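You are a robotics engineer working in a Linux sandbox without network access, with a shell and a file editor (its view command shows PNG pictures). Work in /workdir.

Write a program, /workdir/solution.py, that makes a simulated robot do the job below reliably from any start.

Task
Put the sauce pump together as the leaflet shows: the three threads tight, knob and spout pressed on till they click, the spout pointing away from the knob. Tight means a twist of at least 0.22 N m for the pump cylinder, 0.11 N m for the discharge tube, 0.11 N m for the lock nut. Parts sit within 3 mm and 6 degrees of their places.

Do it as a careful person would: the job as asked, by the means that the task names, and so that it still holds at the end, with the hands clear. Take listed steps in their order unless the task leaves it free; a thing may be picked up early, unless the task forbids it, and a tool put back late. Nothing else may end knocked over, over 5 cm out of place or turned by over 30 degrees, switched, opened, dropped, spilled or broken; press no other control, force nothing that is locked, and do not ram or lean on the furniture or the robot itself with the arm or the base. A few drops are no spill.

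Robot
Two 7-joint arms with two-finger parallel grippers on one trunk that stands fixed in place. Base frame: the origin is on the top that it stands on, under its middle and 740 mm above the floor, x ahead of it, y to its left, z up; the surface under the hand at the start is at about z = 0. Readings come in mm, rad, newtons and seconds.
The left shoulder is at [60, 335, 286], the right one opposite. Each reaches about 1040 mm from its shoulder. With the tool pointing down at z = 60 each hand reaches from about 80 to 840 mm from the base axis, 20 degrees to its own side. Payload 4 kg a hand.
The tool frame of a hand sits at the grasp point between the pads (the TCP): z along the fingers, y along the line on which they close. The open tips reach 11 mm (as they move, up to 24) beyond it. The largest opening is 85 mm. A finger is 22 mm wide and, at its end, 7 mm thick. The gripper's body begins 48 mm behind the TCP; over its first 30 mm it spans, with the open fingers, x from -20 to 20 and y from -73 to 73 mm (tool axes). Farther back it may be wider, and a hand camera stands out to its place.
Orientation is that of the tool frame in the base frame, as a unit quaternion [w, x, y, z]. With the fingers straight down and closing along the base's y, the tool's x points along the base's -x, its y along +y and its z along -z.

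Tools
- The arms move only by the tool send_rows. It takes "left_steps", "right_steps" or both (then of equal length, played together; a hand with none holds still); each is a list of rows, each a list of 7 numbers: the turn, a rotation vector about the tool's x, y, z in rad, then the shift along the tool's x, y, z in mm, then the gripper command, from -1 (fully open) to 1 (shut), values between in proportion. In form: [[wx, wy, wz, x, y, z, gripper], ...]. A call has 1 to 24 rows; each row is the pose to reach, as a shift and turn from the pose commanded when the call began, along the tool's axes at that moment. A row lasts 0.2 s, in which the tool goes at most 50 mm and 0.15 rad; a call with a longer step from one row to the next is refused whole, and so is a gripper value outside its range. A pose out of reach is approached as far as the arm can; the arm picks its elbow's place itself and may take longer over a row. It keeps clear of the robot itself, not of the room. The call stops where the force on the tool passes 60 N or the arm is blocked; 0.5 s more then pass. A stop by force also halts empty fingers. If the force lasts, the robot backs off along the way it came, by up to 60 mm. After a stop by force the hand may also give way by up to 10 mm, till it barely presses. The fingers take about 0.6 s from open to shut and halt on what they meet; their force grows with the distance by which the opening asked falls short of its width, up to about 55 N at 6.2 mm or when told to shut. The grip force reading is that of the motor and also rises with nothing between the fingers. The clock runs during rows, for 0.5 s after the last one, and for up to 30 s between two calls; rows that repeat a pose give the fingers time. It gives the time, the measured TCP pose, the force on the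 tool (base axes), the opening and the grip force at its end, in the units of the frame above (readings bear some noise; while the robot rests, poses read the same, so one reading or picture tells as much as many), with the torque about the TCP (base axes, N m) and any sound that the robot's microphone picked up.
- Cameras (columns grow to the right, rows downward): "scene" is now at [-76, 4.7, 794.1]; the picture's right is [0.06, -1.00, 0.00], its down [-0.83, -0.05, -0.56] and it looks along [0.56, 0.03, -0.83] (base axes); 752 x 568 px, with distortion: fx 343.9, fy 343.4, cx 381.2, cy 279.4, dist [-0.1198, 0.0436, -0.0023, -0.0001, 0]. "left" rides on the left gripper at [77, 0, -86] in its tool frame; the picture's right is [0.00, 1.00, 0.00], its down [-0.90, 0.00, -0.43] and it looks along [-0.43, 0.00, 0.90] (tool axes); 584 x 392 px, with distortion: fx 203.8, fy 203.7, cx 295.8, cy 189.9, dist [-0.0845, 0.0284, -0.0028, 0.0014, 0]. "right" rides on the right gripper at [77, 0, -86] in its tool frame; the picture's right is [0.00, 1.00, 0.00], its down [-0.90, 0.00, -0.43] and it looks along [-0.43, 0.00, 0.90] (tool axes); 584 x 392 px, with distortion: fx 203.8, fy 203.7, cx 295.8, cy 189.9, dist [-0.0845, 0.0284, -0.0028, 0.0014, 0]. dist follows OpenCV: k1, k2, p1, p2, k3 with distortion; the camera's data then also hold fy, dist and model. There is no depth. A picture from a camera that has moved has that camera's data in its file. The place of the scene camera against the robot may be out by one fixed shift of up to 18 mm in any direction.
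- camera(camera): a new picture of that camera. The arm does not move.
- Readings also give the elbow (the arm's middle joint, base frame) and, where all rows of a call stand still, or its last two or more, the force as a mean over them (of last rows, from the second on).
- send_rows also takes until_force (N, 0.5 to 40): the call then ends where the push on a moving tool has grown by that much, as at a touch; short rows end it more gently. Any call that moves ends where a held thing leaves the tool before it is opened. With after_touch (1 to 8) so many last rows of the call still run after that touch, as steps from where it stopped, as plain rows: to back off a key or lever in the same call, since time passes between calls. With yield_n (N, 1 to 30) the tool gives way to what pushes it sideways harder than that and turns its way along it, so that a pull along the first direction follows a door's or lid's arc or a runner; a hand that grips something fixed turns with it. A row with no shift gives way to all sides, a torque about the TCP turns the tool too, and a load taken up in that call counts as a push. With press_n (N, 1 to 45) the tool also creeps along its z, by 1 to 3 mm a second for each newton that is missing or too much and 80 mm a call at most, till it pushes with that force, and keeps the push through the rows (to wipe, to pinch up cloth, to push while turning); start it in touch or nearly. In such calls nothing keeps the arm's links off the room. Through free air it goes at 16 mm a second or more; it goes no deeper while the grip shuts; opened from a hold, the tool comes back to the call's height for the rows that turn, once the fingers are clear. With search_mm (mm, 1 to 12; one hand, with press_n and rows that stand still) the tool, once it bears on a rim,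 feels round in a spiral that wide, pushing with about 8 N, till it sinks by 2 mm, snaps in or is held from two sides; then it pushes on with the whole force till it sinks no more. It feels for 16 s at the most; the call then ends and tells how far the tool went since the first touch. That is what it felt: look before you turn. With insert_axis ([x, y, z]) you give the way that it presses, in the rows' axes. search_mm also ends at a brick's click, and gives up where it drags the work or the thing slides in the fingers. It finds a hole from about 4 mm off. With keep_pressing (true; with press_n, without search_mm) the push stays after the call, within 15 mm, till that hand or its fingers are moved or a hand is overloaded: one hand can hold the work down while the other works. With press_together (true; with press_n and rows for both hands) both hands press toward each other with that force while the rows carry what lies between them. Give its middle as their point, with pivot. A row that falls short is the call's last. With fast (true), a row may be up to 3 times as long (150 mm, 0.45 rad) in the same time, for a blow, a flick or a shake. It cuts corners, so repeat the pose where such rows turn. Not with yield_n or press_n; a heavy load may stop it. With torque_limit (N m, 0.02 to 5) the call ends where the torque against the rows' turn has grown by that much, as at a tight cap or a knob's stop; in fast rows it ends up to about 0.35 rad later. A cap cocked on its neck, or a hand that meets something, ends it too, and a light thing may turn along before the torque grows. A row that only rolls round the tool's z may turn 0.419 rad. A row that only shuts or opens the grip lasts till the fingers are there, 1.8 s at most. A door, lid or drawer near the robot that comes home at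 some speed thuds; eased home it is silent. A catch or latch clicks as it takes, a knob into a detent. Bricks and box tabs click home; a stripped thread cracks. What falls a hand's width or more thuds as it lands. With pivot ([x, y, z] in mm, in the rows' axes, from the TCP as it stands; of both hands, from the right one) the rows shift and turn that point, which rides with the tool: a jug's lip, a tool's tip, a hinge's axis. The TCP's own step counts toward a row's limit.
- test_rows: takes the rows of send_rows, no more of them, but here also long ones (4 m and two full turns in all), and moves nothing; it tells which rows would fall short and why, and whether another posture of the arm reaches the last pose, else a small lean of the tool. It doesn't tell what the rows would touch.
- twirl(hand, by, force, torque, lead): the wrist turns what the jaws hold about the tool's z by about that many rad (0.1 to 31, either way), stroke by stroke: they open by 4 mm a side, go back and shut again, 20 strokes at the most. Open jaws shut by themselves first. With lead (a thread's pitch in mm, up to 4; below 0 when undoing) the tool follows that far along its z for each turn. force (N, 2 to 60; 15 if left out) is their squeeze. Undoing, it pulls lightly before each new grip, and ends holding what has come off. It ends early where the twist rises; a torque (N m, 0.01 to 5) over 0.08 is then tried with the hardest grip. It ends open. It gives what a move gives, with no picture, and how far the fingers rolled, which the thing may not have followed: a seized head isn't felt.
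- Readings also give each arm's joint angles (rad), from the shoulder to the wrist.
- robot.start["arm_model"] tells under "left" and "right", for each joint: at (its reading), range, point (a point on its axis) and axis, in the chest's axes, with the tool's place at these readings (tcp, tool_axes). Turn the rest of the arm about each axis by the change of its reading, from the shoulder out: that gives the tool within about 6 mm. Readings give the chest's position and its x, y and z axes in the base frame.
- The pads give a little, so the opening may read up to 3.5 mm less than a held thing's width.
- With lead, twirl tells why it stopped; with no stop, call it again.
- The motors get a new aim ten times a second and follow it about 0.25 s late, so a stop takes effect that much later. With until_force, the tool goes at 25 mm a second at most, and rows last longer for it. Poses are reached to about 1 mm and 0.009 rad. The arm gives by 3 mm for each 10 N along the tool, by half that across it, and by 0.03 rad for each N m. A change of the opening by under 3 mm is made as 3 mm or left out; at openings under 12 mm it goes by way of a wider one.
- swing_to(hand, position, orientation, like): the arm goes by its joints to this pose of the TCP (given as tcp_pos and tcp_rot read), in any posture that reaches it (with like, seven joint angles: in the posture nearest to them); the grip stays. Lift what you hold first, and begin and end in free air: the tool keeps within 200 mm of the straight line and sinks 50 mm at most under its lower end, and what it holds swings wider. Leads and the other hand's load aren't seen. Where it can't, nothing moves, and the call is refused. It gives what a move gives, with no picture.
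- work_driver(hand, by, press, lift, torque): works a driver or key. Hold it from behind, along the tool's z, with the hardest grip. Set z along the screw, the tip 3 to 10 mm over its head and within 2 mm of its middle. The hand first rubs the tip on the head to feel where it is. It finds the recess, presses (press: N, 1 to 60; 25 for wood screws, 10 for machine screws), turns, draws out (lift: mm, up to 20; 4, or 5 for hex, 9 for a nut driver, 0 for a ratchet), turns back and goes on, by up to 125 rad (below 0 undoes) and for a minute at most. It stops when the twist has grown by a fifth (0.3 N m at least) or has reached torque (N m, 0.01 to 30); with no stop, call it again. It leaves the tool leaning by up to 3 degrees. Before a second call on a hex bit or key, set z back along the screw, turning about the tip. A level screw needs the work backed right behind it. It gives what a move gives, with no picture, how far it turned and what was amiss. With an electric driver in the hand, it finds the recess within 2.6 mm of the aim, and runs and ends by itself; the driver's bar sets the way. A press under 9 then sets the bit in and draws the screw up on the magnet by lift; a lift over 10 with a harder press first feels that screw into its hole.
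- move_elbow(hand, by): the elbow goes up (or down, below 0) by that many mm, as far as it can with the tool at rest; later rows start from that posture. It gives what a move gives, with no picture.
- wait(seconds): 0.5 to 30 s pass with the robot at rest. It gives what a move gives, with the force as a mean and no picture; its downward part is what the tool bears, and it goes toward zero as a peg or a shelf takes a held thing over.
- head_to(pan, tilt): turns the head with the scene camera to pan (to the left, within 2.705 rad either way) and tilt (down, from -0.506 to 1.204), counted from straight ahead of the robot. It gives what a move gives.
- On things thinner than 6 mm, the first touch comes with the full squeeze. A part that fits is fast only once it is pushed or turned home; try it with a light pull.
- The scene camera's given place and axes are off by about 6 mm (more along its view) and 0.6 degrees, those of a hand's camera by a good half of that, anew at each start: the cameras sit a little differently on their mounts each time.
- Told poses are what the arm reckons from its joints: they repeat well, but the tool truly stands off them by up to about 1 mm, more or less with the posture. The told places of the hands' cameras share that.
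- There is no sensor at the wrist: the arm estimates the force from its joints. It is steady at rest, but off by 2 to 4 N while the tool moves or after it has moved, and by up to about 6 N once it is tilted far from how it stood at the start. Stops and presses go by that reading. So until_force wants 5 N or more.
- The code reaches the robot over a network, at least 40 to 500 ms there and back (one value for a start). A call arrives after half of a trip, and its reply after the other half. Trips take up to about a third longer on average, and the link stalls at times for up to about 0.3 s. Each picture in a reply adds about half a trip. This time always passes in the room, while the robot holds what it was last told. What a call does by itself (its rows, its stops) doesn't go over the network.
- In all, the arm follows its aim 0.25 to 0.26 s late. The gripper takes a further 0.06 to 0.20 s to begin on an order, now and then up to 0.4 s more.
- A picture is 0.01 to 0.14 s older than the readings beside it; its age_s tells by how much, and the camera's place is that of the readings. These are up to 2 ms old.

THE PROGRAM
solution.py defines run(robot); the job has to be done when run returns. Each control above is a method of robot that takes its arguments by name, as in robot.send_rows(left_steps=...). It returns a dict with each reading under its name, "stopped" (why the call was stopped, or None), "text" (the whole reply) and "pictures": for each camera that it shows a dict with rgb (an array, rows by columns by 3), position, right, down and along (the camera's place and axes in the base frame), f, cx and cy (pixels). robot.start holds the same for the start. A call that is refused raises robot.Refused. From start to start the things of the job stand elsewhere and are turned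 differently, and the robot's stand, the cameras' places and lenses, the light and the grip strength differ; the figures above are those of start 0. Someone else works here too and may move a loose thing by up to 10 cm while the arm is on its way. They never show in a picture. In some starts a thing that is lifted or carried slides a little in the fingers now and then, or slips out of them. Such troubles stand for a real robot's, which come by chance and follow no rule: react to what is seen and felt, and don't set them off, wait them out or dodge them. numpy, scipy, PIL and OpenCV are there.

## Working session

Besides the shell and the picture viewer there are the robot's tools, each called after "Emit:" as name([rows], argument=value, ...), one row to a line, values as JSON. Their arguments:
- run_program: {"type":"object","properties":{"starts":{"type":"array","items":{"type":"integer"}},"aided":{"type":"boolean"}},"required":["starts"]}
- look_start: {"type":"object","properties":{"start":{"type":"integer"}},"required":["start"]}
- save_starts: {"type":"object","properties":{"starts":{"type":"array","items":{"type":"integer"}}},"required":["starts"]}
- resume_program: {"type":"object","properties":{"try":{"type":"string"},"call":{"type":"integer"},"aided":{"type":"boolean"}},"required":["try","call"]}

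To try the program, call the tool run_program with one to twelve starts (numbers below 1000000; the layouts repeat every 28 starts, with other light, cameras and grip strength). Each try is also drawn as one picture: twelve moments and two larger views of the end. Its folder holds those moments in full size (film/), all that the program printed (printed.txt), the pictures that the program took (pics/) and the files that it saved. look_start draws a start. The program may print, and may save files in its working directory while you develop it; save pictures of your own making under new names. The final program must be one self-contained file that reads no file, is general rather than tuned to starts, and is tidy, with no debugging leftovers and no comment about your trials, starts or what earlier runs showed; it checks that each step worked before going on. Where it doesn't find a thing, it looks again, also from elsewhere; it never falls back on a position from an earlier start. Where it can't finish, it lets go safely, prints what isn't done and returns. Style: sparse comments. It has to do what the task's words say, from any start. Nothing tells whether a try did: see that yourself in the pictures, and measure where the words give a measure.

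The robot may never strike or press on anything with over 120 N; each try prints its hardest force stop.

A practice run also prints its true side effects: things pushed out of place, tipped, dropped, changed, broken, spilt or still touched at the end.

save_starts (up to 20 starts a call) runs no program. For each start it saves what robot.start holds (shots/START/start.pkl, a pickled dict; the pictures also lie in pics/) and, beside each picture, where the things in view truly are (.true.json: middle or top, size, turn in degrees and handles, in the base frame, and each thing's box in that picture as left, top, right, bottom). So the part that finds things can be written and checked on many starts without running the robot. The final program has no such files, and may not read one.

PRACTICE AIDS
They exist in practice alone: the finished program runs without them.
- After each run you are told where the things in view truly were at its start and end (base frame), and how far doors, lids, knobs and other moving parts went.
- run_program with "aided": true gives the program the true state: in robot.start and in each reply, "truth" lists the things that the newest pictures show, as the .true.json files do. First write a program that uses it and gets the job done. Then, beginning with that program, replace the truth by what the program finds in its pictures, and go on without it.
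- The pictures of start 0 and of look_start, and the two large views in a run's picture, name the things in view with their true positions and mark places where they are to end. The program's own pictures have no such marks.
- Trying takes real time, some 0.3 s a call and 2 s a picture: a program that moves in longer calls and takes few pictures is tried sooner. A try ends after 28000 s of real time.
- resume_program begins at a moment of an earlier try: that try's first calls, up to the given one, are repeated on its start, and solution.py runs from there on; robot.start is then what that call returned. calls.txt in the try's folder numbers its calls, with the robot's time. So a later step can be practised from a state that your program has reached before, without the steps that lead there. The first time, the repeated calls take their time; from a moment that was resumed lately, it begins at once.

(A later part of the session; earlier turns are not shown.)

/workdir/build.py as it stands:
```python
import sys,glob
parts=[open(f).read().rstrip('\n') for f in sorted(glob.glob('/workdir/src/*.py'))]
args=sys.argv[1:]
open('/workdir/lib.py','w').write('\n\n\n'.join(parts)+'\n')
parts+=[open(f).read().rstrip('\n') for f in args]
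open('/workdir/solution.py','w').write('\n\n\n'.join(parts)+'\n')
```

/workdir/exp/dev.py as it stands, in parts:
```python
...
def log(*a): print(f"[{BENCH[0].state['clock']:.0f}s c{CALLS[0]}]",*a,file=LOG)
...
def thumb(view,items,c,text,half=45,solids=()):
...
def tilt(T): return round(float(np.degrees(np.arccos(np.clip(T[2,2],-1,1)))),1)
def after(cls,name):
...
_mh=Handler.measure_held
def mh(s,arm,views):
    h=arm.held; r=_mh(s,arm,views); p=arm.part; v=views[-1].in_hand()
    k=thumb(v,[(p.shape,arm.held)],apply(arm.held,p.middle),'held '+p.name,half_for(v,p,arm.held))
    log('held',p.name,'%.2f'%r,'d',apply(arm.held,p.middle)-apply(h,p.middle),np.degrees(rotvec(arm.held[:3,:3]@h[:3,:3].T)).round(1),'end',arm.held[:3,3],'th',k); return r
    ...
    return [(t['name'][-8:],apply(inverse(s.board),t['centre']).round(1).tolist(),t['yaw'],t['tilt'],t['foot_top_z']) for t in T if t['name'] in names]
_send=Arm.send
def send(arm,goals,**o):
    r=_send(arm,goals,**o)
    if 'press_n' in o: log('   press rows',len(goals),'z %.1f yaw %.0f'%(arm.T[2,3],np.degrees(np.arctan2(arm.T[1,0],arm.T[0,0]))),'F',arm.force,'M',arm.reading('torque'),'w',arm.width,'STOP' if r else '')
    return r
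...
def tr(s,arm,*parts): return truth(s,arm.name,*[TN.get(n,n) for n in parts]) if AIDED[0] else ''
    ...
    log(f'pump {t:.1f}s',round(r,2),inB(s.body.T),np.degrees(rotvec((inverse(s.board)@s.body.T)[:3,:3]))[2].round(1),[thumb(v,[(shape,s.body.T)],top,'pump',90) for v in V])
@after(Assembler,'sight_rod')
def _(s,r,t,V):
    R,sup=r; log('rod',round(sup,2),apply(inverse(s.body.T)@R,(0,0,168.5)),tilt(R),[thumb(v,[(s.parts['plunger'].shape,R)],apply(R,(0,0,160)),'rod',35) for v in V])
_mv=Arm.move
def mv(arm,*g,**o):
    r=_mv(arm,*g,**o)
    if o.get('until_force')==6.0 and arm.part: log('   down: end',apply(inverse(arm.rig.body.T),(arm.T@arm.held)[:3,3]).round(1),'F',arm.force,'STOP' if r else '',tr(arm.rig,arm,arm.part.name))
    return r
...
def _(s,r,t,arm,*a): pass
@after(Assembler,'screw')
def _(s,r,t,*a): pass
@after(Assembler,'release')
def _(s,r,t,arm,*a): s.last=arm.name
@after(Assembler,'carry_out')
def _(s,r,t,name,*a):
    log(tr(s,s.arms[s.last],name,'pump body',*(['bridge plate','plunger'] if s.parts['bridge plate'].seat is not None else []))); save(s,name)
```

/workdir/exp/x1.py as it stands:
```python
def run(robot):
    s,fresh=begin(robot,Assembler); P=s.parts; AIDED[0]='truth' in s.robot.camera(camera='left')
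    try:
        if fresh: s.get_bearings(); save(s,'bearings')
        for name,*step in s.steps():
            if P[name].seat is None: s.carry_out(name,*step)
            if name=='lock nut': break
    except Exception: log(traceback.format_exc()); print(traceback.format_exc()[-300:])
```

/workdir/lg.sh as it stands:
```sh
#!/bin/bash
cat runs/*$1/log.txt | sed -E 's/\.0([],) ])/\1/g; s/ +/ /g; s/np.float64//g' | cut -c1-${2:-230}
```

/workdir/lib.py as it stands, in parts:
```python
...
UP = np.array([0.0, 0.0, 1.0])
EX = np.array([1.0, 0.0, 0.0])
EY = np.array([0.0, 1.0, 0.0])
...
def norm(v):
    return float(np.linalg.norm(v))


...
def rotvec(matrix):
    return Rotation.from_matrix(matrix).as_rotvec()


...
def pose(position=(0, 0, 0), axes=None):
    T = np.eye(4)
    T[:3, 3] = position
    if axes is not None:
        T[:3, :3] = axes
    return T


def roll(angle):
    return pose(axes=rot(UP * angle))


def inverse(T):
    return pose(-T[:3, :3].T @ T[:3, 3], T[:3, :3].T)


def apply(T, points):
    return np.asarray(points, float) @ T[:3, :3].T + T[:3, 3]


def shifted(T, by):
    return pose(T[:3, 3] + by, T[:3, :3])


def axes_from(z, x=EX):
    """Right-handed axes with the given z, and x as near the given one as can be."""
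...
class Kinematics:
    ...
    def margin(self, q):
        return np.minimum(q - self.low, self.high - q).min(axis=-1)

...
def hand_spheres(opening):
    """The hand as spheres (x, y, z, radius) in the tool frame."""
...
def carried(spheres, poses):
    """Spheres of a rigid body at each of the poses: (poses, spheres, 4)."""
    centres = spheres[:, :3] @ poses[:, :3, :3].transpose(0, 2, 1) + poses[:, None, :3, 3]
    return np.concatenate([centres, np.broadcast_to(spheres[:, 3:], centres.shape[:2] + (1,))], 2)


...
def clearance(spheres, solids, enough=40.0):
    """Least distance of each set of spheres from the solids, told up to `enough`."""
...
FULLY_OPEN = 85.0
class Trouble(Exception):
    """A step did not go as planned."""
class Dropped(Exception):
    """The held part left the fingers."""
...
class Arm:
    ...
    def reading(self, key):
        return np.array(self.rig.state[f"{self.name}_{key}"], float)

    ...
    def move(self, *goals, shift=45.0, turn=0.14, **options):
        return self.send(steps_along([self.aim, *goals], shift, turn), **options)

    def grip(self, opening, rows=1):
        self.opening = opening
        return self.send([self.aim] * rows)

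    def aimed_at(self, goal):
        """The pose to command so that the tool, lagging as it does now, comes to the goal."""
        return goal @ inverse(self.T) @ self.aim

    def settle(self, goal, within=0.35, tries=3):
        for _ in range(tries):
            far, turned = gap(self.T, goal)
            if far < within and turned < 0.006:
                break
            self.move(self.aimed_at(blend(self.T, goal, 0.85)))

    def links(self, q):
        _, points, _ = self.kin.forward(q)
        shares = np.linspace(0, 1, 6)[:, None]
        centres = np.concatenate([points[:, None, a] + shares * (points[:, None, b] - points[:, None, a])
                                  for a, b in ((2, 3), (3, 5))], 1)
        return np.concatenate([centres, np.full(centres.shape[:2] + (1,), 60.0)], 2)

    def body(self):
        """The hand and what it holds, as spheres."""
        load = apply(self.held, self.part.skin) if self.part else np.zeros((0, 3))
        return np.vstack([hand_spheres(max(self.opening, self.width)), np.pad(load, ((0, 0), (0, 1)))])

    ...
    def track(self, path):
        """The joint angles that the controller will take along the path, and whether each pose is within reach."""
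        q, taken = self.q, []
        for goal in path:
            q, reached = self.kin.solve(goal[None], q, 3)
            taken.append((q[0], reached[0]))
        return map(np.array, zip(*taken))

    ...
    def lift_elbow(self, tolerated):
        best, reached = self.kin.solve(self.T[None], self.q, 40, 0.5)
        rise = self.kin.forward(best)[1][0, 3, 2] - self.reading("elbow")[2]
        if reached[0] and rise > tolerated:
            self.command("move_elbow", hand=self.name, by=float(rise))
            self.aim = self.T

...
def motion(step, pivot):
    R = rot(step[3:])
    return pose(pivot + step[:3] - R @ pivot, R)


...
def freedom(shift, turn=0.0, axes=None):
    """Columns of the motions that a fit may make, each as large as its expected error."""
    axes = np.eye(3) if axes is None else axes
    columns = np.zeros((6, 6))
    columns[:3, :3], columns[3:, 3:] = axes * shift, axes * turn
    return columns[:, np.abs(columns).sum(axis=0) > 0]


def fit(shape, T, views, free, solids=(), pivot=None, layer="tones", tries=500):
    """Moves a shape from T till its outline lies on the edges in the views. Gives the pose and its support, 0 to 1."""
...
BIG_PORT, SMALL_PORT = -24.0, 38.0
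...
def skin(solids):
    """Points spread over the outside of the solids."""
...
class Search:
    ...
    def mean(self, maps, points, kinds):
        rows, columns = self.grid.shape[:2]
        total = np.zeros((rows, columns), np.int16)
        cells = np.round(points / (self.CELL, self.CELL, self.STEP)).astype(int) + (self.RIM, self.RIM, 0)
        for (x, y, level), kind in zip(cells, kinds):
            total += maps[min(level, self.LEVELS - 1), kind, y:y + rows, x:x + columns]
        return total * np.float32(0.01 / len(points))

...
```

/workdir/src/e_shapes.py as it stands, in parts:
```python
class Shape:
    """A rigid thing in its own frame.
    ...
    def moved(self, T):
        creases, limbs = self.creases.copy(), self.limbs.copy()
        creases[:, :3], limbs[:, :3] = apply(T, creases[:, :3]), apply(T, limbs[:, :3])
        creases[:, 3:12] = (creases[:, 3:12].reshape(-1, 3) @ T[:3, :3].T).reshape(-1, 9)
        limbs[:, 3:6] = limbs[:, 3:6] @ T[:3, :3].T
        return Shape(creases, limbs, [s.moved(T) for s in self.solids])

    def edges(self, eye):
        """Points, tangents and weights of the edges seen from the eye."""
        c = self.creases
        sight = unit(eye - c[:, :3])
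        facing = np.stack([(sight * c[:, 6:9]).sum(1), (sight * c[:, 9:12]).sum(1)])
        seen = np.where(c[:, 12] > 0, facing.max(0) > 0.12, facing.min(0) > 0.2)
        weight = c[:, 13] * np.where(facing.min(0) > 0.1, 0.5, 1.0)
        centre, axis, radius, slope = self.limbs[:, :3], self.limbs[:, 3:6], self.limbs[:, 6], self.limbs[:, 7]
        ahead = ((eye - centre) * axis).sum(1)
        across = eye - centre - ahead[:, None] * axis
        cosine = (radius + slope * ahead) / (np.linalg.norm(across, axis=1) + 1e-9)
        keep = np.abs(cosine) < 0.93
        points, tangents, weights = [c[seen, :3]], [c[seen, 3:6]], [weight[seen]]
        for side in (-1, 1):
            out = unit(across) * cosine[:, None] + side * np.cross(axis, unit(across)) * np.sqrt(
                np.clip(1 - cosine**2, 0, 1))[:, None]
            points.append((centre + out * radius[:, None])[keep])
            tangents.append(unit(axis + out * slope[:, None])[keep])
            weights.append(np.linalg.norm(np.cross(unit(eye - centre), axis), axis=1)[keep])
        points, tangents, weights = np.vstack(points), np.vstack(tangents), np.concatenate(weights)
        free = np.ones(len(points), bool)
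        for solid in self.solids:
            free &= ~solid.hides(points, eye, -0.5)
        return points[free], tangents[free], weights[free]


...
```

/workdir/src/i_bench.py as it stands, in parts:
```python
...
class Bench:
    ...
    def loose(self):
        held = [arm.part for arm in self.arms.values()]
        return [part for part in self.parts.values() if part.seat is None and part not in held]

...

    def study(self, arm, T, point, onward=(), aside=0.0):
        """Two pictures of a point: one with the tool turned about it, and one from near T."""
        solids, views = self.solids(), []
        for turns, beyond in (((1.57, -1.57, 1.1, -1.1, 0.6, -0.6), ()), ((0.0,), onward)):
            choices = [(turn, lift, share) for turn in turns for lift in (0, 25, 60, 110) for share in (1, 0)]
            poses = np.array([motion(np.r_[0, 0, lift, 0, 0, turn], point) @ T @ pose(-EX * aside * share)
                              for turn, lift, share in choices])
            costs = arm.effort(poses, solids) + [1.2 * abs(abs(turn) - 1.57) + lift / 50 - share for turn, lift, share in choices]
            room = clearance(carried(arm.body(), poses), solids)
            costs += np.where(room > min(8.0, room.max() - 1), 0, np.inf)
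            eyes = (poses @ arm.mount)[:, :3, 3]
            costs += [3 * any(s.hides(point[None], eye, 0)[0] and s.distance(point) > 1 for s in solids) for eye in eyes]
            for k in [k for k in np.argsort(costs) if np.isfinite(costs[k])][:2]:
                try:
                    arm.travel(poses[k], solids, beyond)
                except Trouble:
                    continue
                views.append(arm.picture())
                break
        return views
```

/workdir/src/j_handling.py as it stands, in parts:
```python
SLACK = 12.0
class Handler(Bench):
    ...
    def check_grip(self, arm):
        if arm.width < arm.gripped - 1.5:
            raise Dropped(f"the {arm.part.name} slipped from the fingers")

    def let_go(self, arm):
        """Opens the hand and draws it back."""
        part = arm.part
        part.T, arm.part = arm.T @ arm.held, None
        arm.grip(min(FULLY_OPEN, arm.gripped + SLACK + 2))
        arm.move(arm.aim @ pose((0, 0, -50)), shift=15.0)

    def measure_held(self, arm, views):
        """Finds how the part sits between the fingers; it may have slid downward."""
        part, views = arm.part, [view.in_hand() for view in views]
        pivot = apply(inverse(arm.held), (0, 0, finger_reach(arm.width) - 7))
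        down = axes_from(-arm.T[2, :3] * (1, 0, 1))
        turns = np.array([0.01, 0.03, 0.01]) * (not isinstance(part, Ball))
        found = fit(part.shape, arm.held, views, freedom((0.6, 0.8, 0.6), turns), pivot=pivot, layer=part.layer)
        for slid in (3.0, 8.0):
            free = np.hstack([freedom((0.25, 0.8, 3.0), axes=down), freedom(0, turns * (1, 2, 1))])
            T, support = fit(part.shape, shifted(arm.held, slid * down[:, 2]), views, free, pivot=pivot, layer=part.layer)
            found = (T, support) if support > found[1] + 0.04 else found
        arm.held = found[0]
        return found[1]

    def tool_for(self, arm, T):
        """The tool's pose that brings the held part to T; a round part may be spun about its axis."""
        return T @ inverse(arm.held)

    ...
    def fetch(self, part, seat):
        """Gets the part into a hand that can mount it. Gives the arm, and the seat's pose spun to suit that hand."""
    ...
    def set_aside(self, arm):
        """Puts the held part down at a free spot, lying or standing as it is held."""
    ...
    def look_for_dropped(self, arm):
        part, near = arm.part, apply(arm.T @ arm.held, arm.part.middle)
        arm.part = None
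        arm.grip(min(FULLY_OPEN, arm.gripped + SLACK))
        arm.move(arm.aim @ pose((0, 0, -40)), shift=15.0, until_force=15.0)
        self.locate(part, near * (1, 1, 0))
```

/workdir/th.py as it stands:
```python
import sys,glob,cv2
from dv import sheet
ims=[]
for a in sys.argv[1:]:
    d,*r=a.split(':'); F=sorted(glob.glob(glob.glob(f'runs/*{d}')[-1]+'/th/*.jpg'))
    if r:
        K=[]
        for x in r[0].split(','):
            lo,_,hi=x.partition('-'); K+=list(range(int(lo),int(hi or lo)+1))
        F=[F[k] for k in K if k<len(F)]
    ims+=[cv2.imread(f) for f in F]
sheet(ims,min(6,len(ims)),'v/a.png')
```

```bash
cd /workdir && ./lg.sh 040_start1 330 | grep -v circle | head -14;  ./lg.sh 040_start10 330 | grep -v circle | sed -n '2,60p' | cut -c1-220 | head -50
```

```text
[46s c20] > swing_to {'hand': 'right'} 
[79s c34] search 12.8s 10 views; missing []
[130s c47] bearings 19.0s [484.24 -10.51 -0.15] [array([1.49, 0.13, 5.98]), array([ 2.12, 4.54, -0.46])]
[130s c47] body [ 0 0 25] t0 | white ball [-261 -196 8] t0 | blue ball [ 111 -104 19] t9 | seal [-130 -105 23] t0 | cylinder [-259 84 33] t90 | discharge tube [263 80 24] t83 | plunger [-69 74 97] t0 | bridge plate [ 206 -135 24] t1 | lock nut [171 -74 18] t2 | guide bush [-182 -159 20] t1 | first collar [-258 -55 22] t0 | secon
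[130s c47] === checkpoint bearings
[132s c48] left room 0.6000000000000001 1.7000000000000002 [ 0. 0. 100.] [ 0.36 0.83 -0.57 1.43 0.49 1.02 1.32]
[141s c66] narrow left 66 19.6
[166s c73] right room 5 0.6000000000000001 [ 0. 0. 100.] [ 0.54 0.74 -0.19 1.48 0.16 0.93 -1.55]
[183s c91] narrow right 91 20.0
[185s c92] plan white ball 0.3s right final w 16 pitch 20 tool tilt 20 -> 20 from [-261.1 -196.2 8.3] t 0.0
[208s c100] search 0.6s 2 views; missing ['white ball']
[219s c104] search 0.4s 1 views; missing ['white ball']
[272s c130] search 4.1s 10 views; missing ['white ball']
[302s c143] > swing_to {'hand': 'right'} 
[129s c48] bearings 18.7s [483.79 -10.21 -0.01] [array([ 0.68, 2.31, -4.48]), array([ 1.74, -0.71, -2.67])]
[129s c48] body [ 0 0 25] t0 | white ball [ 72 -158 22] t0 | blue ball [-47 -52 19] t0 | seal [-130 -105 23] t1 | cylinder [125 61 33] t90 | discharge tube [-77 73 25] t93 | plunger [ -7 -74 96] t0 | bridge plate [ 206 -
[129s c48] === checkpoint bearings
[131s c49] left room 0.30000000000000004 0.5 [ 0. 0. 100.] [ 0.78 0.76 0.19 1.44 -0.15 0.96 -2.13]
[140s c67] narrow left 67 20.5
[151s c70] right room 0.30000000000000004 0.9 [ 0. -0. 100.] [ 0.84 0.74 0.34 1.5 -0.28 0.94 -1.99]
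[160s c88] narrow right 88 20.5
[161s c89] plan white ball 1.4s right final w 16 pitch 0 tool tilt 0 -> 0 from [ 72.2 -158.1 21.7] t 0.0
[173s c94] examine white ball 0.3s True [ 71.5 -157.4 21.8] t 0 like 1.15 th [0, 1]
[181s c100] taken white ball width 15.7/16 now 15.7 grip 17.7
[190s c104] held white ball 0.59 d [0.69 0.15 0.54] [0. 0. 0.] end [ 0.7 0.18 30.86] th 2
[190s c104] pump 0.3s 0.48 [-0.3 0.8 -0.5] -0.4 [3, 4]
[195s c109] down: end [-24.2 -0. 35.7] F [ 1.1 -0.3 1. ] 
[197s c111] 
[197s c111] === checkpoint white ball
[197s c111] plan blue ball 0.8s right final w 13 pitch 0 tool tilt 0 -> 0 from [-46.9 -52.2 19.2] t 0.0
[206s c117] > swing_to {'hand': 'right'} 
[215s c120] > swing_to {'hand': 'right'} 
[220s c122] > swing_to {'hand': 'right'} 
[224s c125] > swing_to {'hand': 'right'} 
[228s c125] examine blue ball 0.2s True [-47.4 -51.8 18.2] t 0 like 0.74 th [5]
[230s c127] > swing_to {'hand': 'right'} 
[234s c130] > swing_to {'hand': 'right'} 
[238s c130] ! take the right arm found no way to [559. -9. 85.]
[238s c130] plan blue ball 0.5s right final w 13 pitch 0 tool tilt 0 -> 0 from [-47.4 -51.8 18.2] t 0.0
[247s c136] > swing_to {'hand': 'right'} 
[255s c139] > swing_to {'hand': 'right'} 
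[261s c141] > swing_to {'hand': 'right'} 
[265s c144] > swing_to {'hand': 'right'} 
[269s c144] examine blue ball 0.2s True [-47.5 -51.4 18.2] t 0 like 0.81 th [6]
[271s c146] > swing_to {'hand': 'right'} 
[275s c149] > swing_to {'hand': 'right'} 
[279s c149] ! take the right arm found no way to [559. -10. 85.]
[279s c149] plan blue ball 0.5s right final w 13 pitch 0 tool tilt 0 -> 0 from [-47.5 -51.4 18.2] t 0.0
[291s c154] examine blue ball 0.3s True [-47.2 -50.8 18.5] t 0 like 0.85 th [7, 8]
[294s c156] > swing_to {'hand': 'right'} 
[298s c159] > swing_to {'hand': 'right'} 
[303s c159] ! take the right arm found no way to [553. -8. 86.]
[303s c159] plan blue ball 0.5s right final w 13 pitch 0 tool tilt 0 -> 0 from [-47.2 -50.8 18.5] t 0.0
[314s c164] examine blue ball 0.3s True [-47.8 -50.7 17.9] t 0 like 0.81 th [9, 10]
[316s c166] > swing_to {'hand': 'right'} 
[321s c169] > swing_to {'hand': 'right'} 
[326s c169] ! take the right arm found no way to [553. -8. 85.]
[326s c169] plan blue ball 1.3s right to [-144. -30. 12.] t0 w 13 pitch 15 tool tilt 15 -> 15 from [-47.8 -50.7 17.9] t 0.0
[337s c174] examine blue ball 0.2s True [-47.5 -50.9 18.3] t 0 like 0.90 th [11, 12]
[346s c180] taken blue ball width 12.7/13 now 12.7 grip 19.8
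[349s c182] held blue ball 0.47 d [-0.46 0.17 1.27] [0. 0. 0.] end [-2.77 0.21 29.71] th 13
[355s c186] plan blue ball 0.8s left final w 13 pitch 0 tool tilt 0 -> 0 from [-144. -30. 18.5] t 0.0
[376s c194] examine blue ball 0.2s True [-144.6 -31.3 19.3] t 0 like 0.78 th [14, 15]
[382s c198] taken blue ball width 12.7/13 now 12.7 grip 17.1
```

```bash
cd /workdir && cat > src/k_steps.py <<'E'
TURN = 2 * np.pi
BOSS_TOP, CYLINDER_TOP, TUBE_TOP, ROD_TOP = 38.0, 116.0, 161.0, 218.5
NUDGES = 0.6 * np.array([(0, 0, 0), (0, 0, 0), (1, 0, 0), (-1, 0, 0), (0, 0, 0), (0, 1, 0), (0, -1, 0), (-2, 0, 0),
                         (2, 0, 0), (1, 1, 0), (-1, -1, 0), (1, -1, 0), (-1, 1, 0), (-3, 0, 0), (3, 0, 0)])


def rolls(T, angle, step):
    return [T @ roll(a) for a in np.linspace(0, angle, int(abs(angle) / step) + 2)[1:]]


class Assembler(Handler):
    def mounted(self):
        return [part for part in self.parts.values() if part.seat is not None]

    def pump(self):
        return sum((part.shape.moved(part.seat) for part in self.mounted()), Shape())

    def place_pump(self, T):
        for part in self.mounted():
            part.T = T @ part.seat

    def clutter(self):
        return [solid for part in self.loose() if part.T is not None for solid in part.solids()]

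    def sight_pump(self, views):
        shape = self.pump()
        level = shifted(self.body.T, UP * (self.board[2, 3] - self.body.T[2, 3]))
        starts = [level] + [level @ motion(np.r_[0, 0, 0, 0, 0, turn], u * EX)
                            for turn in (-0.1, -0.22, -0.34, 0.12) for u in (BIG_PORT, SMALL_PORT)]
        T, _ = max((fit(shape, T, views, freedom((4, 4, 0), (0, 0, 0.05)), self.clutter(), tries=200) for T in starts),
                   key=lambda f: f[1])
        T, support = fit(shape, T, views, freedom((1, 1, 0), (0, 0, 0.01)), self.clutter())
        self.place_pump(T)
        return support

    def hover(self, arm, seat, mouth, turned):
        """Pictures of the held part and the mouth that it is to enter; the last one is taken as the hand will stand."""
        part, T = arm.part, self.body.T @ seat
        tool, rise = self.tool_for(arm, T), UP * (mouth - seat[2, 3])
        aside = -EX * (np.hypot(*part.skin[:, :2].T).max() + 8) if part.round else 52 * EY
        views = self.study(arm, shifted(tool, rise + 18 * UP), T[:3, 3] + rise, [shifted(tool, rise)], aside, turned)
        if not views:
            raise Trouble(f"the {arm.name} hand can't get at the pump")
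        self.check_grip(arm)
        return views

    def sight_mouth(self, view, u, mouth):
        """How far the mouth seems off its place in this view. The held part is seen with the same errors."""
        near = self.pump().around(np.array([u, 0, mouth]), 30.0)
        T, support = fit(near, self.body.T, [view], freedom((1.2, 1.2, 0)), self.clutter())
        return (T[:3, 3] - self.body.T[:3, 3]) * (support > 0.3)

    def insert(self, arm, seat, mouth, depth, went_in=None):
        """Lowers the held part till its end is `depth` past the mouth, or till it stops well inside."""
        touched = False
        for attempt, nudge in enumerate(NUDGES):
            views = self.hover(arm, seat, mouth, attempt % 5 == 0)
            self.measure_held(arm, views, touched)
            if attempt % 5 == 0:
                self.sight_pump(views)
            tool = self.tool_for(arm, self.body.T @ seat)
            off = self.sight_mouth(views[-1], seat[0, 3], mouth) + tool[:3, :3] @ nudge
            entry = shifted(tool, UP * (mouth - seat[2, 3]) + off * (1, 1, 0))
            arm.move(shifted(entry, 14 * UP), shift=15.0)
            stopped = arm.move(arm.aimed_at(shifted(entry, 2.0 * UP)), shift=2.5, until_force=7.0)
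            if not stopped:
                arm.settle(shifted(entry, 2.0 * UP), 0.25, 4)
                stopped = arm.move(shifted(arm.aim, -UP * (min(depth, 4.0) + 3.5)), shift=1.2, until_force=5.5)
            if not stopped and depth > 4:
                arm.move(shifted(arm.aim, -UP * (depth - 4)), shift=3.0, until_force=7.0)
            sunk = entry[2, 3] - arm.T[2, 3]
            if went_in(arm) if went_in else sunk > min(depth - 1.5, 3.5):
                return sunk
            if not touched and sunk < 2.0:
                arm.held, touched = shifted(arm.held, arm.T[2, :3] * sunk), True
            arm.move(shifted(arm.T, UP * (max(sunk, 0) + 20)), shift=8.0)
        raise Trouble(f"the {arm.part.name} would not go into its place")

    def turning_room(self, arm, solids):
        """How far the open hand can roll back and forth."""
        angles = np.arange(0, 6.5, 0.1)
        spheres, room = hand_spheres(min(FULLY_OPEN, arm.gripped + 9)), []
        for sign in (-1, 1):
            path = np.array([arm.T @ roll(sign * a) for a in angles])
            q, reached = arm.track(path)
            blocked = ~reached
            for space, least in ((clearance(carried(spheres, path), solids), 4.0), (clearance(arm.links(q), solids), 25.0),
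                                 (100 * arm.kin.margin(q), 25.0)):
                blocked |= space < min(least, space[0] - 0.5)
            room.append(angles[max(np.argmax(np.r_[blocked, True]) - 1, 0)])
        return room

    def holds_fast(self, arm):
        """Tries the held part with a light pull."""
        arm.move(shifted(arm.T, UP))
        rest, height, force = arm.aim, arm.T[2, 3], arm.force[2]
        arm.move(shifted(rest, 4 * UP), shift=1.5)
        pull = (force - arm.force[2] + 2.5 * (height + 4 - arm.T[2, 3])) / 2
        self.pulled = (force, arm.force[2], arm.T[2, 3] - height, pull)
        arm.move(shifted(rest, -UP), shift=1.5)
        return pull > 2.5

    def grip_anew(self, arm, place, solids):
        """Opens, rolls back and grips again. Gives the angle that the hand can turn from there."""
        arm.grip(arm.gripped + 9)
        arm.aim = arm.T
        arm.lift_elbow(25.0)
        upright = pose(place, axes_from(-UP, arm.T[:3, 0]))
        arm.move(upright)
        back, forth = self.turning_room(arm, solids)
        back = min(back, max(0.0, 5.9 - forth), 3.2)
        arm.send(rolls(arm.aim, -back, 0.4))
        arm.settle(upright @ roll(-back), 0.5)
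        arm.grip(0.0)
        if arm.width < arm.gripped - 3:
            raise Dropped(f"the {arm.part.name} is gone from between the fingers")
        return back + forth

    def screw(self, arm, pitch, turns, needed):
        """Turns the held part down its thread, stroke by stroke, pressing the pump onto the board, till it is tight."""
        others, turned, idle = self.solids(), 0.0, []
        top = np.r_[(arm.T @ arm.held)[:2, 3], arm.T[2, 3]]
        room = self.turning_room(arm, others)[1]
        for _ in range(45):
            start, left = arm.T, (turns - turned) * TURN
            if left > 0.5:
                arm.send(rolls(arm.aim, min(room - 0.1, left - 0.3, 5.9), 0.25), torque_limit=0.35, press_n=14.0, keep_pressing=True)
                idle.append(arm.reading("torque")[2])
            else:
                twists = []
                for _ in range(min(int(room / 0.08) - 1, 20)):
                    arm.send(rolls(arm.aim, 0.08, 0.1), press_n=15.0, keep_pressing=True)
                    twists.append(arm.reading("torque")[2] - np.median(idle))
                    if len(twists) > 1 and np.mean(twists[-2:]) > needed + 0.12:
                        return
            turned += ((rotvec((inverse(start) @ arm.T)[:3, :3])[2] + 0.1) % TURN - 0.1) / TURN
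            if turned > turns + 1.5:
                break
            room = self.grip_anew(arm, top - UP * pitch * min(turned, turns), others)
        raise Trouble(f"the {arm.part.name} did not come tight")

    def pick(self, part, u, z):
        """Fetches the part. Gives the arm and the seat on the pump, spun to suit that hand."""
        arm, seat = self.fetch(part, self.body.T @ pose((u, 0, z)))
        return arm, pose((u, 0, z), self.body.T[:3, :3].T @ seat[:3, :3])

    def release(self, arm, u, z):
        part = arm.part
        self.let_go(arm)
        part.seat = pose((u, 0, z))
        self.place_pump(self.body.T)

    def drop_in(self, part, u, z, mouth, low=None):
        arm, seat = self.pick(part, u, low or z)
        self.insert(arm, seat, mouth, mouth - seat[2, 3] - 1.5 * bool(low))
        self.release(arm, u, z)

    def screw_on(self, part, u, z, mouth, pitch, turns, needed):
        start = z + pitch * turns
        arm, seat = self.pick(part, u, start)
        self.insert(arm, seat, mouth, mouth - start + 1, self.holds_fast if mouth - start < 4 else None)
        self.screw(arm, pitch, turns, needed)
        self.release(arm, u, z)

    def steps(self):
        return [("white ball", self.drop_in, BIG_PORT, 26.0, BOSS_TOP, 35.5),
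                ("blue ball", self.drop_in, SMALL_PORT, 26.0, BOSS_TOP, 35.5),
                ("seal", self.drop_in, BIG_PORT, 26.0, BOSS_TOP, 31.5),
                ("cylinder", self.screw_on, BIG_PORT, 31.0, BOSS_TOP, 2.0, 3, 0.22),
                ("discharge tube", self.screw_on, SMALL_PORT, 26.0, BOSS_TOP, 1.5, 4, 0.11),
                ("plunger", self.drop_in, BIG_PORT, 50.0, CYLINDER_TOP),
                ("bridge plate", self.drop_in, 0.0, 116.0, ROD_TOP),
                ("lock nut", self.screw_on, SMALL_PORT, 121.0, TUBE_TOP, 1.5, 6, 0.11),
                ("guide bush", self.drop_in, BIG_PORT, 116.0, ROD_TOP, 148.0),
                ("first collar", self.drop_in, BIG_PORT, 131.0, ROD_TOP, 153.0),
                ("second collar", self.drop_in, BIG_PORT, 141.0, ROD_TOP, 153.0),
                ("spring", self.drop_in, BIG_PORT, 151.0, ROD_TOP, 153.0),
                ("washer", self.drop_in, BIG_PORT, 201.0, ROD_TOP, 204.0)]

    def carry_out(self, name, step, *where):
        part = self.parts[name]
        for attempt in range(2):
            try:
                for arm in self.arms.values():
                    if arm.part:
                        self.set_aside(arm)
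                return step(part, *where)
            except Dropped as trouble:
                print(trouble)
                self.look_for_dropped(next(arm for arm in self.arms.values() if arm.part))
            except Trouble as trouble:
                print(trouble)
                break
        raise Trouble(f"the {name} could not be mounted")
E
python3 - <<'E'
def rep(p,a,b):
    s=open(p).read(); assert a in s,(p,a); open(p,'w').write(s.replace(a,b))
rep('src/e_shapes.py','''    def edges(self, eye):''','''    def around(self, point, radius):
        """The edges near a point."""
        return Shape(*(rows[np.linalg.norm(rows[:, :3] - point, axis=1) < radius] for rows in (self.creases, self.limbs)),
                     self.solids)

    def edges(self, eye):''')
rep('src/i_bench.py','''    def study(self, arm, T, point, onward=(), aside=0.0):
        """Two pictures of a point: one with the tool turned about it, and one from near T."""
        solids, views = self.solids(), []
        for turns, beyond in (((1.57, -1.57, 1.1, -1.1, 0.6, -0.6), ()), ((0.0,), onward)):''','''    def study(self, arm, T, point, onward=(), aside=0 * EX, turned=True):
        """Two pictures of a point: one with the tool turned about it, and one from near T."""
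        solids, views = self.solids(), []
        for turns, beyond in [((1.57, -1.57, 1.1, -1.1, 0.6, -0.6), ())] * turned + [((0.0,), onward)]:''')
rep('src/i_bench.py',"@ T @ pose(-EX * aside * share)","@ T @ pose(aside * share)")
rep('src/j_handling.py','''    def measure_held(self, arm, views):
        """Finds how the part sits between the fingers; it may have slid downward."""''','''    def measure_held(self, arm, views, touched=False):
        """Finds how the part sits between the fingers. It may have slid downward, unless a touch has told its height."""''')
rep('src/j_handling.py','''        found = fit(part.shape, arm.held, views, freedom((0.6, 0.8, 0.6), turns), pivot=pivot, layer=part.layer)
        for slid in (3.0, 8.0):''','''        free = np.hstack([freedom((0.9, 0.9, 0.0 if touched else 0.15), axes=down), freedom(0, turns)])
        found = fit(part.shape, arm.held, views, free, pivot=pivot, layer=part.layer)
        for slid in () if touched else (3.0, 8.0):''')
rep('src/j_handling.py','''        arm.grip(min(FULLY_OPEN, arm.gripped + SLACK + 2))
        arm.move(arm.aim @ pose((0, 0, -50)), shift=15.0)''','''        arm.grip(min(FULLY_OPEN, arm.gripped + SLACK + 2))
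        arm.aim = arm.T
        arm.move(arm.aim @ pose((0, 0, -50)), shift=15.0)''')
rep('exp/dev.py',"def mh(s,arm,views):\n    h=arm.held; r=_mh(s,arm,views)","def mh(s,arm,views,*a):\n    h=arm.held; r=_mh(s,arm,views,*a)")
rep('exp/dev.py','''@after(Assembler,'sight_rod')
def _(s,r,t,V):
    R,sup=r; log('rod',round(sup,2),apply(inverse(s.body.T)@R,(0,0,168.5)),tilt(R),[thumb(v,[(s.parts['plunger'].shape,R)],apply(R,(0,0,160)),'rod',35) for v in V])''','''@after(Assembler,'sight_mouth')
def _(s,r,t,v,u,mouth):
    near=s.pump().around(np.array([u,0,mouth]),30.); log('mouth off (tool)',v.tool[:3,:3].T@r,[thumb(v,[(near,shifted(s.body.T,r))],apply(s.body.T,(u,0,mouth)),'mouth',40)])''')
rep('exp/dev.py',"if o.get('until_force')==6.0 and arm.part:","if (o.get('until_force')==5.5 or o.get('until_force')==7.0 and (r or o['shift']==3)) and arm.part:")
rep('exp/dev.py',"if 'press_n' in o: log(","if 'press_n' in o and len(goals)==1: TW.append(round(float(arm.reading('torque')[2]),2)); TW.append(f'w{arm.width}') if len(TW)%7==0 else 0\n    elif 'press_n' in o: log(")
rep('exp/dev.py',"_send=Arm.send","TW=[]\n_send=Arm.send")
rep('exp/dev.py',"@after(Assembler,'screw')\ndef _(s,r,t,*a): pass","""@after(Assembler,'screw')
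def _(s,r,t,arm,*a): log('   twists',*TW,tr(s,arm,arm.part.name,'pump body','bridge plate')); TW.clear()
_ga=Assembler.grip_anew
def ga(s,arm,*a):
    if TW: log('   twists',*TW,tr(s,arm,arm.part.name,'pump body','bridge plate')); TW.clear()
    return _ga(s,arm,*a)
Assembler.grip_anew=ga""")
rep('exp/x1.py',"name=='lock nut'","name=='washer'")
E
python3 build.py exp/dev.py exp/x1.py; python3 -c "import solution"; rm -f log.txt
```

```text
(no output)
```

Emit:
resume_program(try="037_start8", call=362, aided=true)

```text
start 8: the program ran to its end; ended at 1468 s after 347 calls; force stops 0; side effects: none; picture: runs/041_start8/film.png
truly, at the start (base frame, mm): large valve ball middle [386.0, 27.0, 20.0], turned 72.0 degrees; cylinder seal middle [651.0, -28.0, 23.0], turned 135.0 degrees; plunger middle [610.0, -267.0, 96.0], turned 67.0 degrees; bridge plate middle [435.0, 230.0, 24.0], turned 135.0 degrees; guide bush middle [642.0, 41.0, 20.0], turned -141.0 degrees; gauging collar middle [752.0, -108.0, 22.0], turned 135.0 degrees; gauging collar middle [706.0, -154.0, 22.0], turned 135.0 degrees; return spring middle [358.0, -1.0, 37.0], turned 37.0 degrees; spring washer middle [516.0, 106.0, 24.0], turned 135.0 degrees; pump cylinder middle [772.0, -51.0, 33.0], turned -140.0 degrees; discharge tube middle [487.0, -130.0, 23.0], turned -84.0 degrees; lock nut middle [385.0, 156.0, 18.0], turned -30.0 degrees; pump knob middle [274.0, 277.0, 16.0], turned -16.0 degrees; pump spout middle [553.0, 14.0, 21.0], turned 164.0 degrees; sauce pump leaflet middle [318.0, -220.0, 133.0], turned 140.0 degrees; pump body middle [484.0, -10.0, 25.0], turned 135.0 degrees
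truly, at the end (base frame, mm): cylinder seal middle [508.0, -24.0, 28.0], turned 106.0 degrees; plunger middle [524.0, -20.0, 135.0], turned 45.0 degrees; bridge plate middle [502.0, 3.0, 119.0], turned 140.0 degrees; guide bush middle [459.0, -53.0, 20.0], turned -64.0 degrees; gauging collar middle [526.0, 13.0, 126.0], turned 99.0 degrees; gauging collar middle [473.0, 1.0, 126.0], turned 124.0 degrees; return spring middle [504.0, -24.0, 129.0], turned -27.0 degrees; spring washer middle [513.0, -136.0, 23.0], turned -87.0 degrees; pump cylinder middle [508.0, -25.0, 73.0], turned 167.0 degrees; discharge tube middle [474.0, 27.0, 94.0], turned -61.0 degrees; lock nut middle [474.0, 27.0, 127.0], turned -27.0 degrees; pump knob middle [274.0, 277.0, 16.0], turned -16.0 degrees; pump spout middle [553.0, 14.0, 21.0], turned 164.0 degrees; pump body middle [494.0, -5.0, 25.0], turned 123.0 degrees; pump drying board middle [517.0, 22.0, 13.0], turned 135.0 degrees; sauce pump leaflet middle [318.0, -220.0, 133.0], turned 140.0 degrees
checkpoint (5.193933818400087, '/workdir/runs/037_start8/ck_362.pkl')
```

```bash
cd /workdir && ./lg.sh 041_start8 330 | cut -c1-330 | sed -E 's/press rows/pr/' | head -75; python3 th.py 041_start8:0-17
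```

```text
[822s c363] plan lock nut 0.3s right final w 27.2 pitch 0 tool tilt 1 -> 0 from [188.4 -47. 18.5] t 0.9
[833s c368] examine lock nut 0.5s True [188.3 -47. 17.8] t 2.3 like 0.89 th [0, 1]
[844s c373] taken lock nut width 28.0/27.2 now 28 grip 40.0
[853s c377] held lock nut 0.53 d [-0.2 0.6 0.04] [ 0. -0.1 -0. ] end [-0.46 0.6 25.66] th 2
[853s c377] pump 0.5s 0.57 [-1.8 -9.3 0. ] -10.8 [3, 4]
[853s c377] mouth off (tool) [ 0.24 0.57 -0. ] [5]
[865s c385] down: end [ 37.7 0.5 155.7] F [-0.3 2.1 2.1] [('lock nut', [35, -17, 161.8], -19, 3, [155, 169])]
[868s c387] down: end [ 37.7 0.4 129.9] F [-1.4 1.9 5.2] [('lock nut', [35, -17, 135.8], -19, 0, [130, 142])]
[872s c388] pr 6 z 155.4 yaw -113 F [-3.6 -0.5 14.4] M [ 0.04 -0.11 0.12] w 28 
[888s c396] pr 9 z 154.5 yaw -114 F [-2.1 0.3 12.7] M [-0.15 0.09 0. ] w 26.9 
[902s c403] pr 9 z 154.2 yaw -108 F [-1. 1.3 13.5] M [-0.19 0.01 -0.01] w 27.7 
[916s c411] pr 8 z 154.2 yaw -102 F [-0.2 3.6 11.5] M [-0.14 -0.07 -0.01] w 28 
[930s c418] pr 8 z 153.2 yaw -102 F [-0.8 0.4 14.4] M [-0.29 -0.07 0. ] w 28 
[947s c427] pr 8 z 152.9 yaw -102 F [ 0.7 2.1 12.9] M [-0.17 -0.13 0.04] w 28 
[960s c433] pr 8 z 152.4 yaw -103 F [-1. -0.5 14.1] M [-0.13 -0.21 0.01] w 28 
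[979s c442] pr 9 z 151.4 yaw -102 F [-0.1 -0.1 10.5] M [-0.12 0. 0.1 ] w 27.7 
[996s c451] pr 8 z 151.3 yaw -102 F [-2.4 0. 13.8] M [-0.18 -0.25 0.16] w 27.2 
[1012s c460] pr 8 z 150.7 yaw -102 F [ 0.3 0.7 13.1] M [-0.26 -0.2 0.15] w 26.9 
[1030s c469] pr 8 z 150.6 yaw -102 F [-1.9 0.9 13.9] M [-0.08 -0.23 0.11] w 26.9 
[1047s c478] pr 9 z 150.7 yaw -108 F [-0.7 1.4 15. ] M [-0.13 -0.22 -0.06] w 26.3 
[1061s c486] pr 8 z 149.2 yaw -102 F [-2.1 -0.2 13.8] M [ 0.11 -0.29 0.09] w 26.9 
[1078s c495] pr 9 z 149.1 yaw -52 F [-0.7 1.2 1.1] M [-0.21 -0.2 0.1 ] w 26.9 STOP
[1094s c504] pr 9 z 149 yaw -109 F [ 0.2 0.2 11.8] M [-0.21 -0.21 0.04] w 27.7 
[1108s c512] pr 9 z 148.5 yaw -103 F [ 0.8 0.1 15.4] M [ 0.02 -0.03 0.17] w 26.3 
[1124s c520] pr 8 z 147.6 yaw -97 F [ 0.2 1.1 12.5] M [-0.17 -0.15 0.06] w 26.9 
[1140s c528] pr 9 z 147.2 yaw -103 F [ 0.6 3. 11.5] M [-0.11 -0.25 -0.06] w 26.9 
[1158s c537] pr 9 z 146.4 yaw -103 F [ 1.3 1.7 12.2] M [-0.04 0.11 -0.04] w 26.9 
[1174s c546] pr 7 z 146 yaw -85 F [-0.5 -1.1 13.4] M [-0.02 0.06 -0.02] w 26.9 
[1198s c565] twists -0.07 -0.04 0.02 -0.03 -0.03 0.04 0.08 w27.2 0.21 0.24 0.47 [('ge plate', [-2.5, -20.5, 118.8], 141, 0, [116, 121]), ('lock nut', [34.3, -17.7, 126.8], -27, 0, [121, 133]), ('ump body', [-3.2, -9.9, 24.8], 123, 0, [12, 38])]
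[1203s c568] [('plunger', [-25.8, -22.6, 134.8], 43, 13, [49, 221]), ('ge plate', [-2.5, -20.5, 118.8], 141, 0, [116, 121]), ('lock nut', [34.3, -17.7, 126.8], -27, 0, [121, 133]), ('ump body', [-3.2, -9.9, 24.8], 123, 0, [12, 38])]
[1203s c568] === checkpoint lock nut
[1203s c568] plan guide bush 0.9s right final w 28 pitch 0 tool tilt 0 -> 0 from [ -74.9 -148.4 20.1] t 0.5
[1214s c573] examine guide bush 0.8s True [ -74.8 -148.2 19.9] t 0.8 like 1.14 th [6, 7]
[1226s c579] taken guide bush width 28.0/28 now 28 grip 20.8
[1240s c585] held guide bush 0.54 d [0.74 0.84 0.05] [-0. -0.1 -0. ] end [ 0.51 0.8 31.62] th 8
[1240s c585] pump 0.6s 0.37 [ -2.6 -17.6 0. ] -0.9 [9, 10]
[1240s c585] mouth off (tool) [0. 0. 0.] [11]
[1252s c593] down: end [-23.4 -0.1 212.7] F [0.1 1.1 2.1] [('ide bush', [-25.8, -18.3, 219.8], -66, 1, [212, 227])]
[1258s c595] down: end [-23.1 0.7 148.4] F [-2. -0.4 3.9] [('ide bush', [-25.1, -17.6, 155.8], -66, 1, [148, 163])]
[1260s c597] > send_rows {} heard: thud
[1262s c598] [('plunger', [-31.5, -21.2, 134.8], 43, 13, [48, 221]), ('ge plate', [-3.2, -21.2, 118.8], 141, 0, [116, 121]), ('ide bush', [-11.7, 49.5, 19.8], -64, 180, [12, 27]), ('ump body', [-3.2, -9.9, 24.8], 123, 0, [12, 38])]
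[1262s c598] === checkpoint guide bush
[1262s c598] plan first collar 0.7s right final w 22.6 pitch 0 tool tilt 0 -> 0 from [-258.2 -55. 22.4] t 0.1
[1272s c603] examine first collar 0.2s True [-257.9 -55. 22. ] t 1 like 1.13 th [12, 13]
[1281s c608] taken first collar width 22.7/22.6 now 22.7 grip 20.0
[1291s c612] held first collar 0.51 d [-0.27 0.84 1.2 ] [-0. -1.5 0. ] end [-0.17 0.85 28.33] th 14
[1291s c612] pump 0.6s 0.45 [ -2.3 -21.8 0. ] 5.5 [15, 16]
[1291s c612] mouth off (tool) [0. 0. 0.] [17]
[1303s c620] down: end [-24.4 0.3 213.1] F [1.4 0. 1.7] [('g collar', [-258.5, -119.3, 21.8], 135, 0, [17, 27]), ('g collar', [-27.3, -25.4, 218.8], -174, 2, [214, 225])]
[1309s c622] down: end [-23.1 1.2 153. ] F [-2.8 2.2 4. ] [('g collar', [-258.5, -119.3, 21.8], 135, 0, [17, 27]), ('g collar', [-25.8, -24, 158.8], -174, 2, [153, 164])]
[1313s c625] [('plunger', [-34.3, -21.2, 134.8], 45, 13, [47, 222]), ('ge plate', [-3.2, -21.2, 118.8], 140, 0, [116, 121]), ('g collar', [-258.5, -119.3, 21.8], 135, 0, [17, 27]), ('g collar', [-8.2, -12, 125.8], 145, 0, [121, 131]), ('ump body', [-3.2, -9.9, 24.8], 123, 0, [12, 38])]
[1313s c625] === checkpoint first collar
[1313s c625] plan second collar 0.5s right final w 22.6 pitch 15 tool tilt 15 -> 15 from [-258.2 -120.2 22.2] t 0.2
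[1324s c630] examine second collar 0.1s True [-258.4 -120.2 22.9] t 1.1 like 1.11 th [18, 19]
[1334s c636] taken second collar width 22.7/22.6 now 22.7 grip 16.5
[1343s c640] held second collar 0.54 d [-0.38 0.92 -0.05] [ 0. -1.1 0. ] end [-1.63 0.92 24.77] th 20
[1343s c640] pump 0.5s 0.45 [ -2.5 -21.2 0. ] 5 [21, 22]
[1343s c640] mouth off (tool) [0. 0. 0.] [23]
[1355s c648] down: end [-24.2 -0. 213.1] F [1.1 0.6 2. ] [('g collar', [-25.8, -24, 216.8], 118, 2, [212, 223]), ('g collar', [-8.2, -12, 125.8], 145, 0, [121, 131])]
[1360s c650] down: end [-20.7 -0.7 154. ] F [-1.6 3.4 5.4] [('g collar', [-23, -25.4, 157.8], 118, 2, [153, 164]), ('g collar', [-8.2, -12, 125.8], 144, 0, [121, 131])]
[1365s c653] [('plunger', [-35, -20.5, 134.8], 45, 13, [47, 222]), ('ge plate', [-3.2, -21.2, 118.8], 140, 0, [116, 121]), ('g collar', [-15.9, -26.8, 131.8], 112, 39, [121, 143]), ('g collar', [-7.5, -11.3, 125.8], 145, 0, [121, 131]), ('ump body', [-3.2, -9.9, 24.8], 123, 0, [12, 38])]
[1365s c653] === checkpoint second collar
[1365s c653] plan spring 0.3s right final w 18 pitch 0 tool tilt 0 -> 0 from [96.6 83. 37.8] t 0.3
[1375s c658] examine spring 0.1s True [96.2 82.6 37.4] t 1.9 like 0.89 th [24, 25]
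[1385s c663] taken spring width 16.5/18 now 16.5 grip 17.9
[1394s c667] held spring 0.23 d [0.47 0.39 0.01] [-0.1 -1.1 -0. ] end [ 0.14 0.43 53.25] th 26
[1394s c667] pump 0.6s 0.46 [ -2.7 -21.3 0. ] 4.6 [27, 28]
[1394s c667] mouth off (tool) [0. 0. 0.] [29]
[1407s c675] down: end [-23.7 0.5 213.4] F [-0.9 1.6 2.1] [('n spring', [-28, -23.3, 237.8], 27, 3, [212, 263])]
[1413s c677] down: end [-22.4 -0.4 153.9] F [-2.9 2.8 3.2] [('n spring', [-25.8, -24, 178.8], 27, 1, [153, 204])]
[1416s c680] [('plunger', [-35, -20.5, 134.8], 45, 13, [47, 222]), ('ge plate', [-3.2, -21.2, 118.8], 140, 0, [116, 121]), ('n spring', [-23.7, -3.5, 128.8], -28, 90, [118, 141]), ('ump body', [-3.2, -9.9, 24.8], 123, 0, [12, 38])]
[1416s c680] === checkpoint spring
[1416s c680] plan washer 0.9s right final w 23.8 pitch 0 tool tilt 1 -> 0 from [ 60.3 -105.2 23.6] t 1.1
[1431s c686] examine washer 0.2s True [ 59.8 -105.3 23.5] t 2 like 1.08 th [30, 31]
[1442s c692] taken washer width 23.2/23.8 now 23.2 grip 20.0
```

View /workdir/v/a.png

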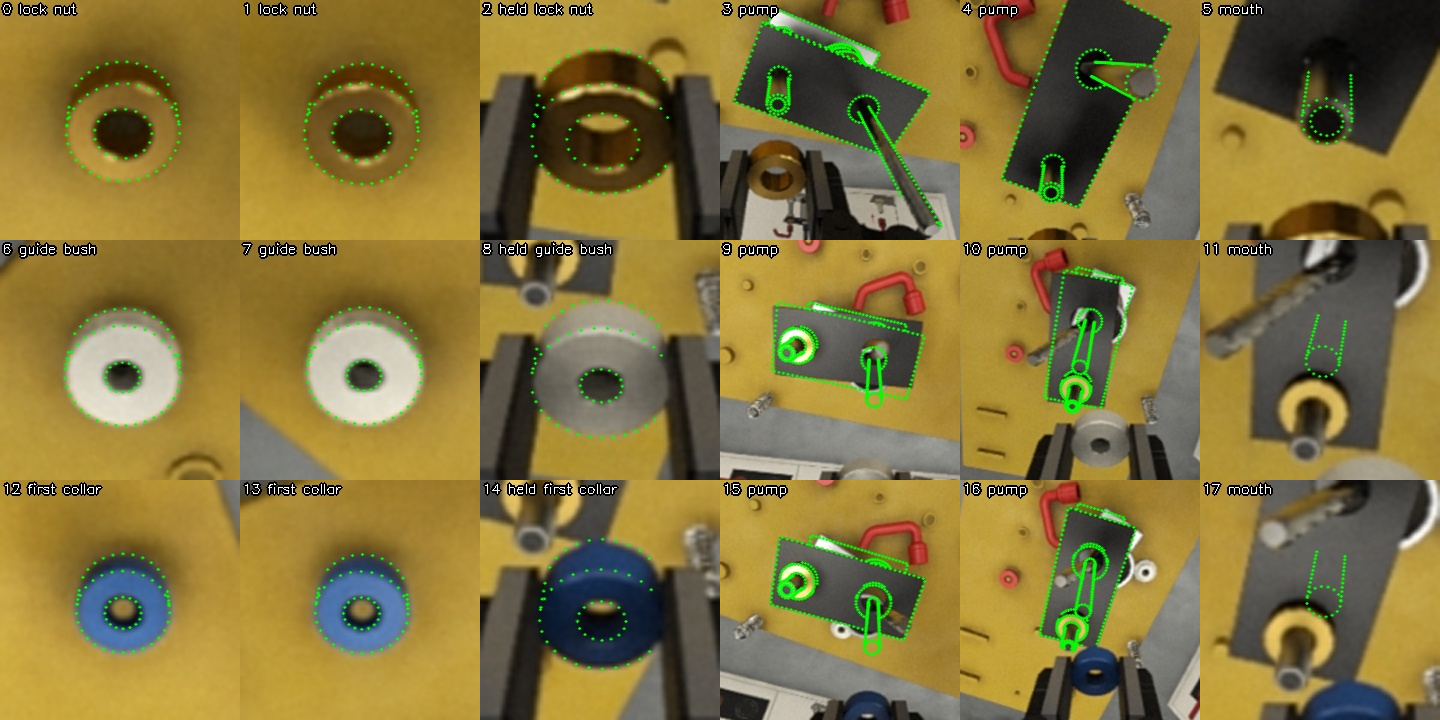

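```bash
cd /workdir && grep -rh "now lies" runs/0[12]*/printed.txt runs/0[123]*/log.txt 2>/dev/null | cut -c1-500 | head -5; grep -rh "press" runs/01[2-9]*/log.txt runs/02*/log.txt runs/01[0-9]*/printed.txt 2>/dev/null | grep -v "press rows" | cut -c1-420 | sort | uniq | awk 'NR%9==1' | head -8
```

```text
[396s c168]   > send_rows {'until_force': 6.0} stopped in row 5 (right hand): the force on the tool changed by as much as was asked; the commanded pose now lies on the row's line, as far along as the tool got
[398s c168] down tcp [-23.8   0.5 117.5] yaw -67.8 t0.7 F [-0.2  0.3  2. ] M [0.05, -0.06, 0.12] w 40.9 g 41.2 [-24.1   1.6  37.9] stopped in row 5 (right hand): the force on the tool changed by as much as was asked; the commanded pose now lies on the row's line, as far along as the tool got
    stop=arm.send([T@roll(a) for a in np.linspace(0,forth,int(forth/.25)+2)[1:]][:24],torque_limit=0.35,press_n=12.,keep_pressing=True); st(s,arm,'   ',stop and stop[:60])
[439s c199]   > send_rows {} the right upper arm leant on something, up to 50 N | hardest press of base, trunk or arm so far: 56 N | stops so far: 2
```

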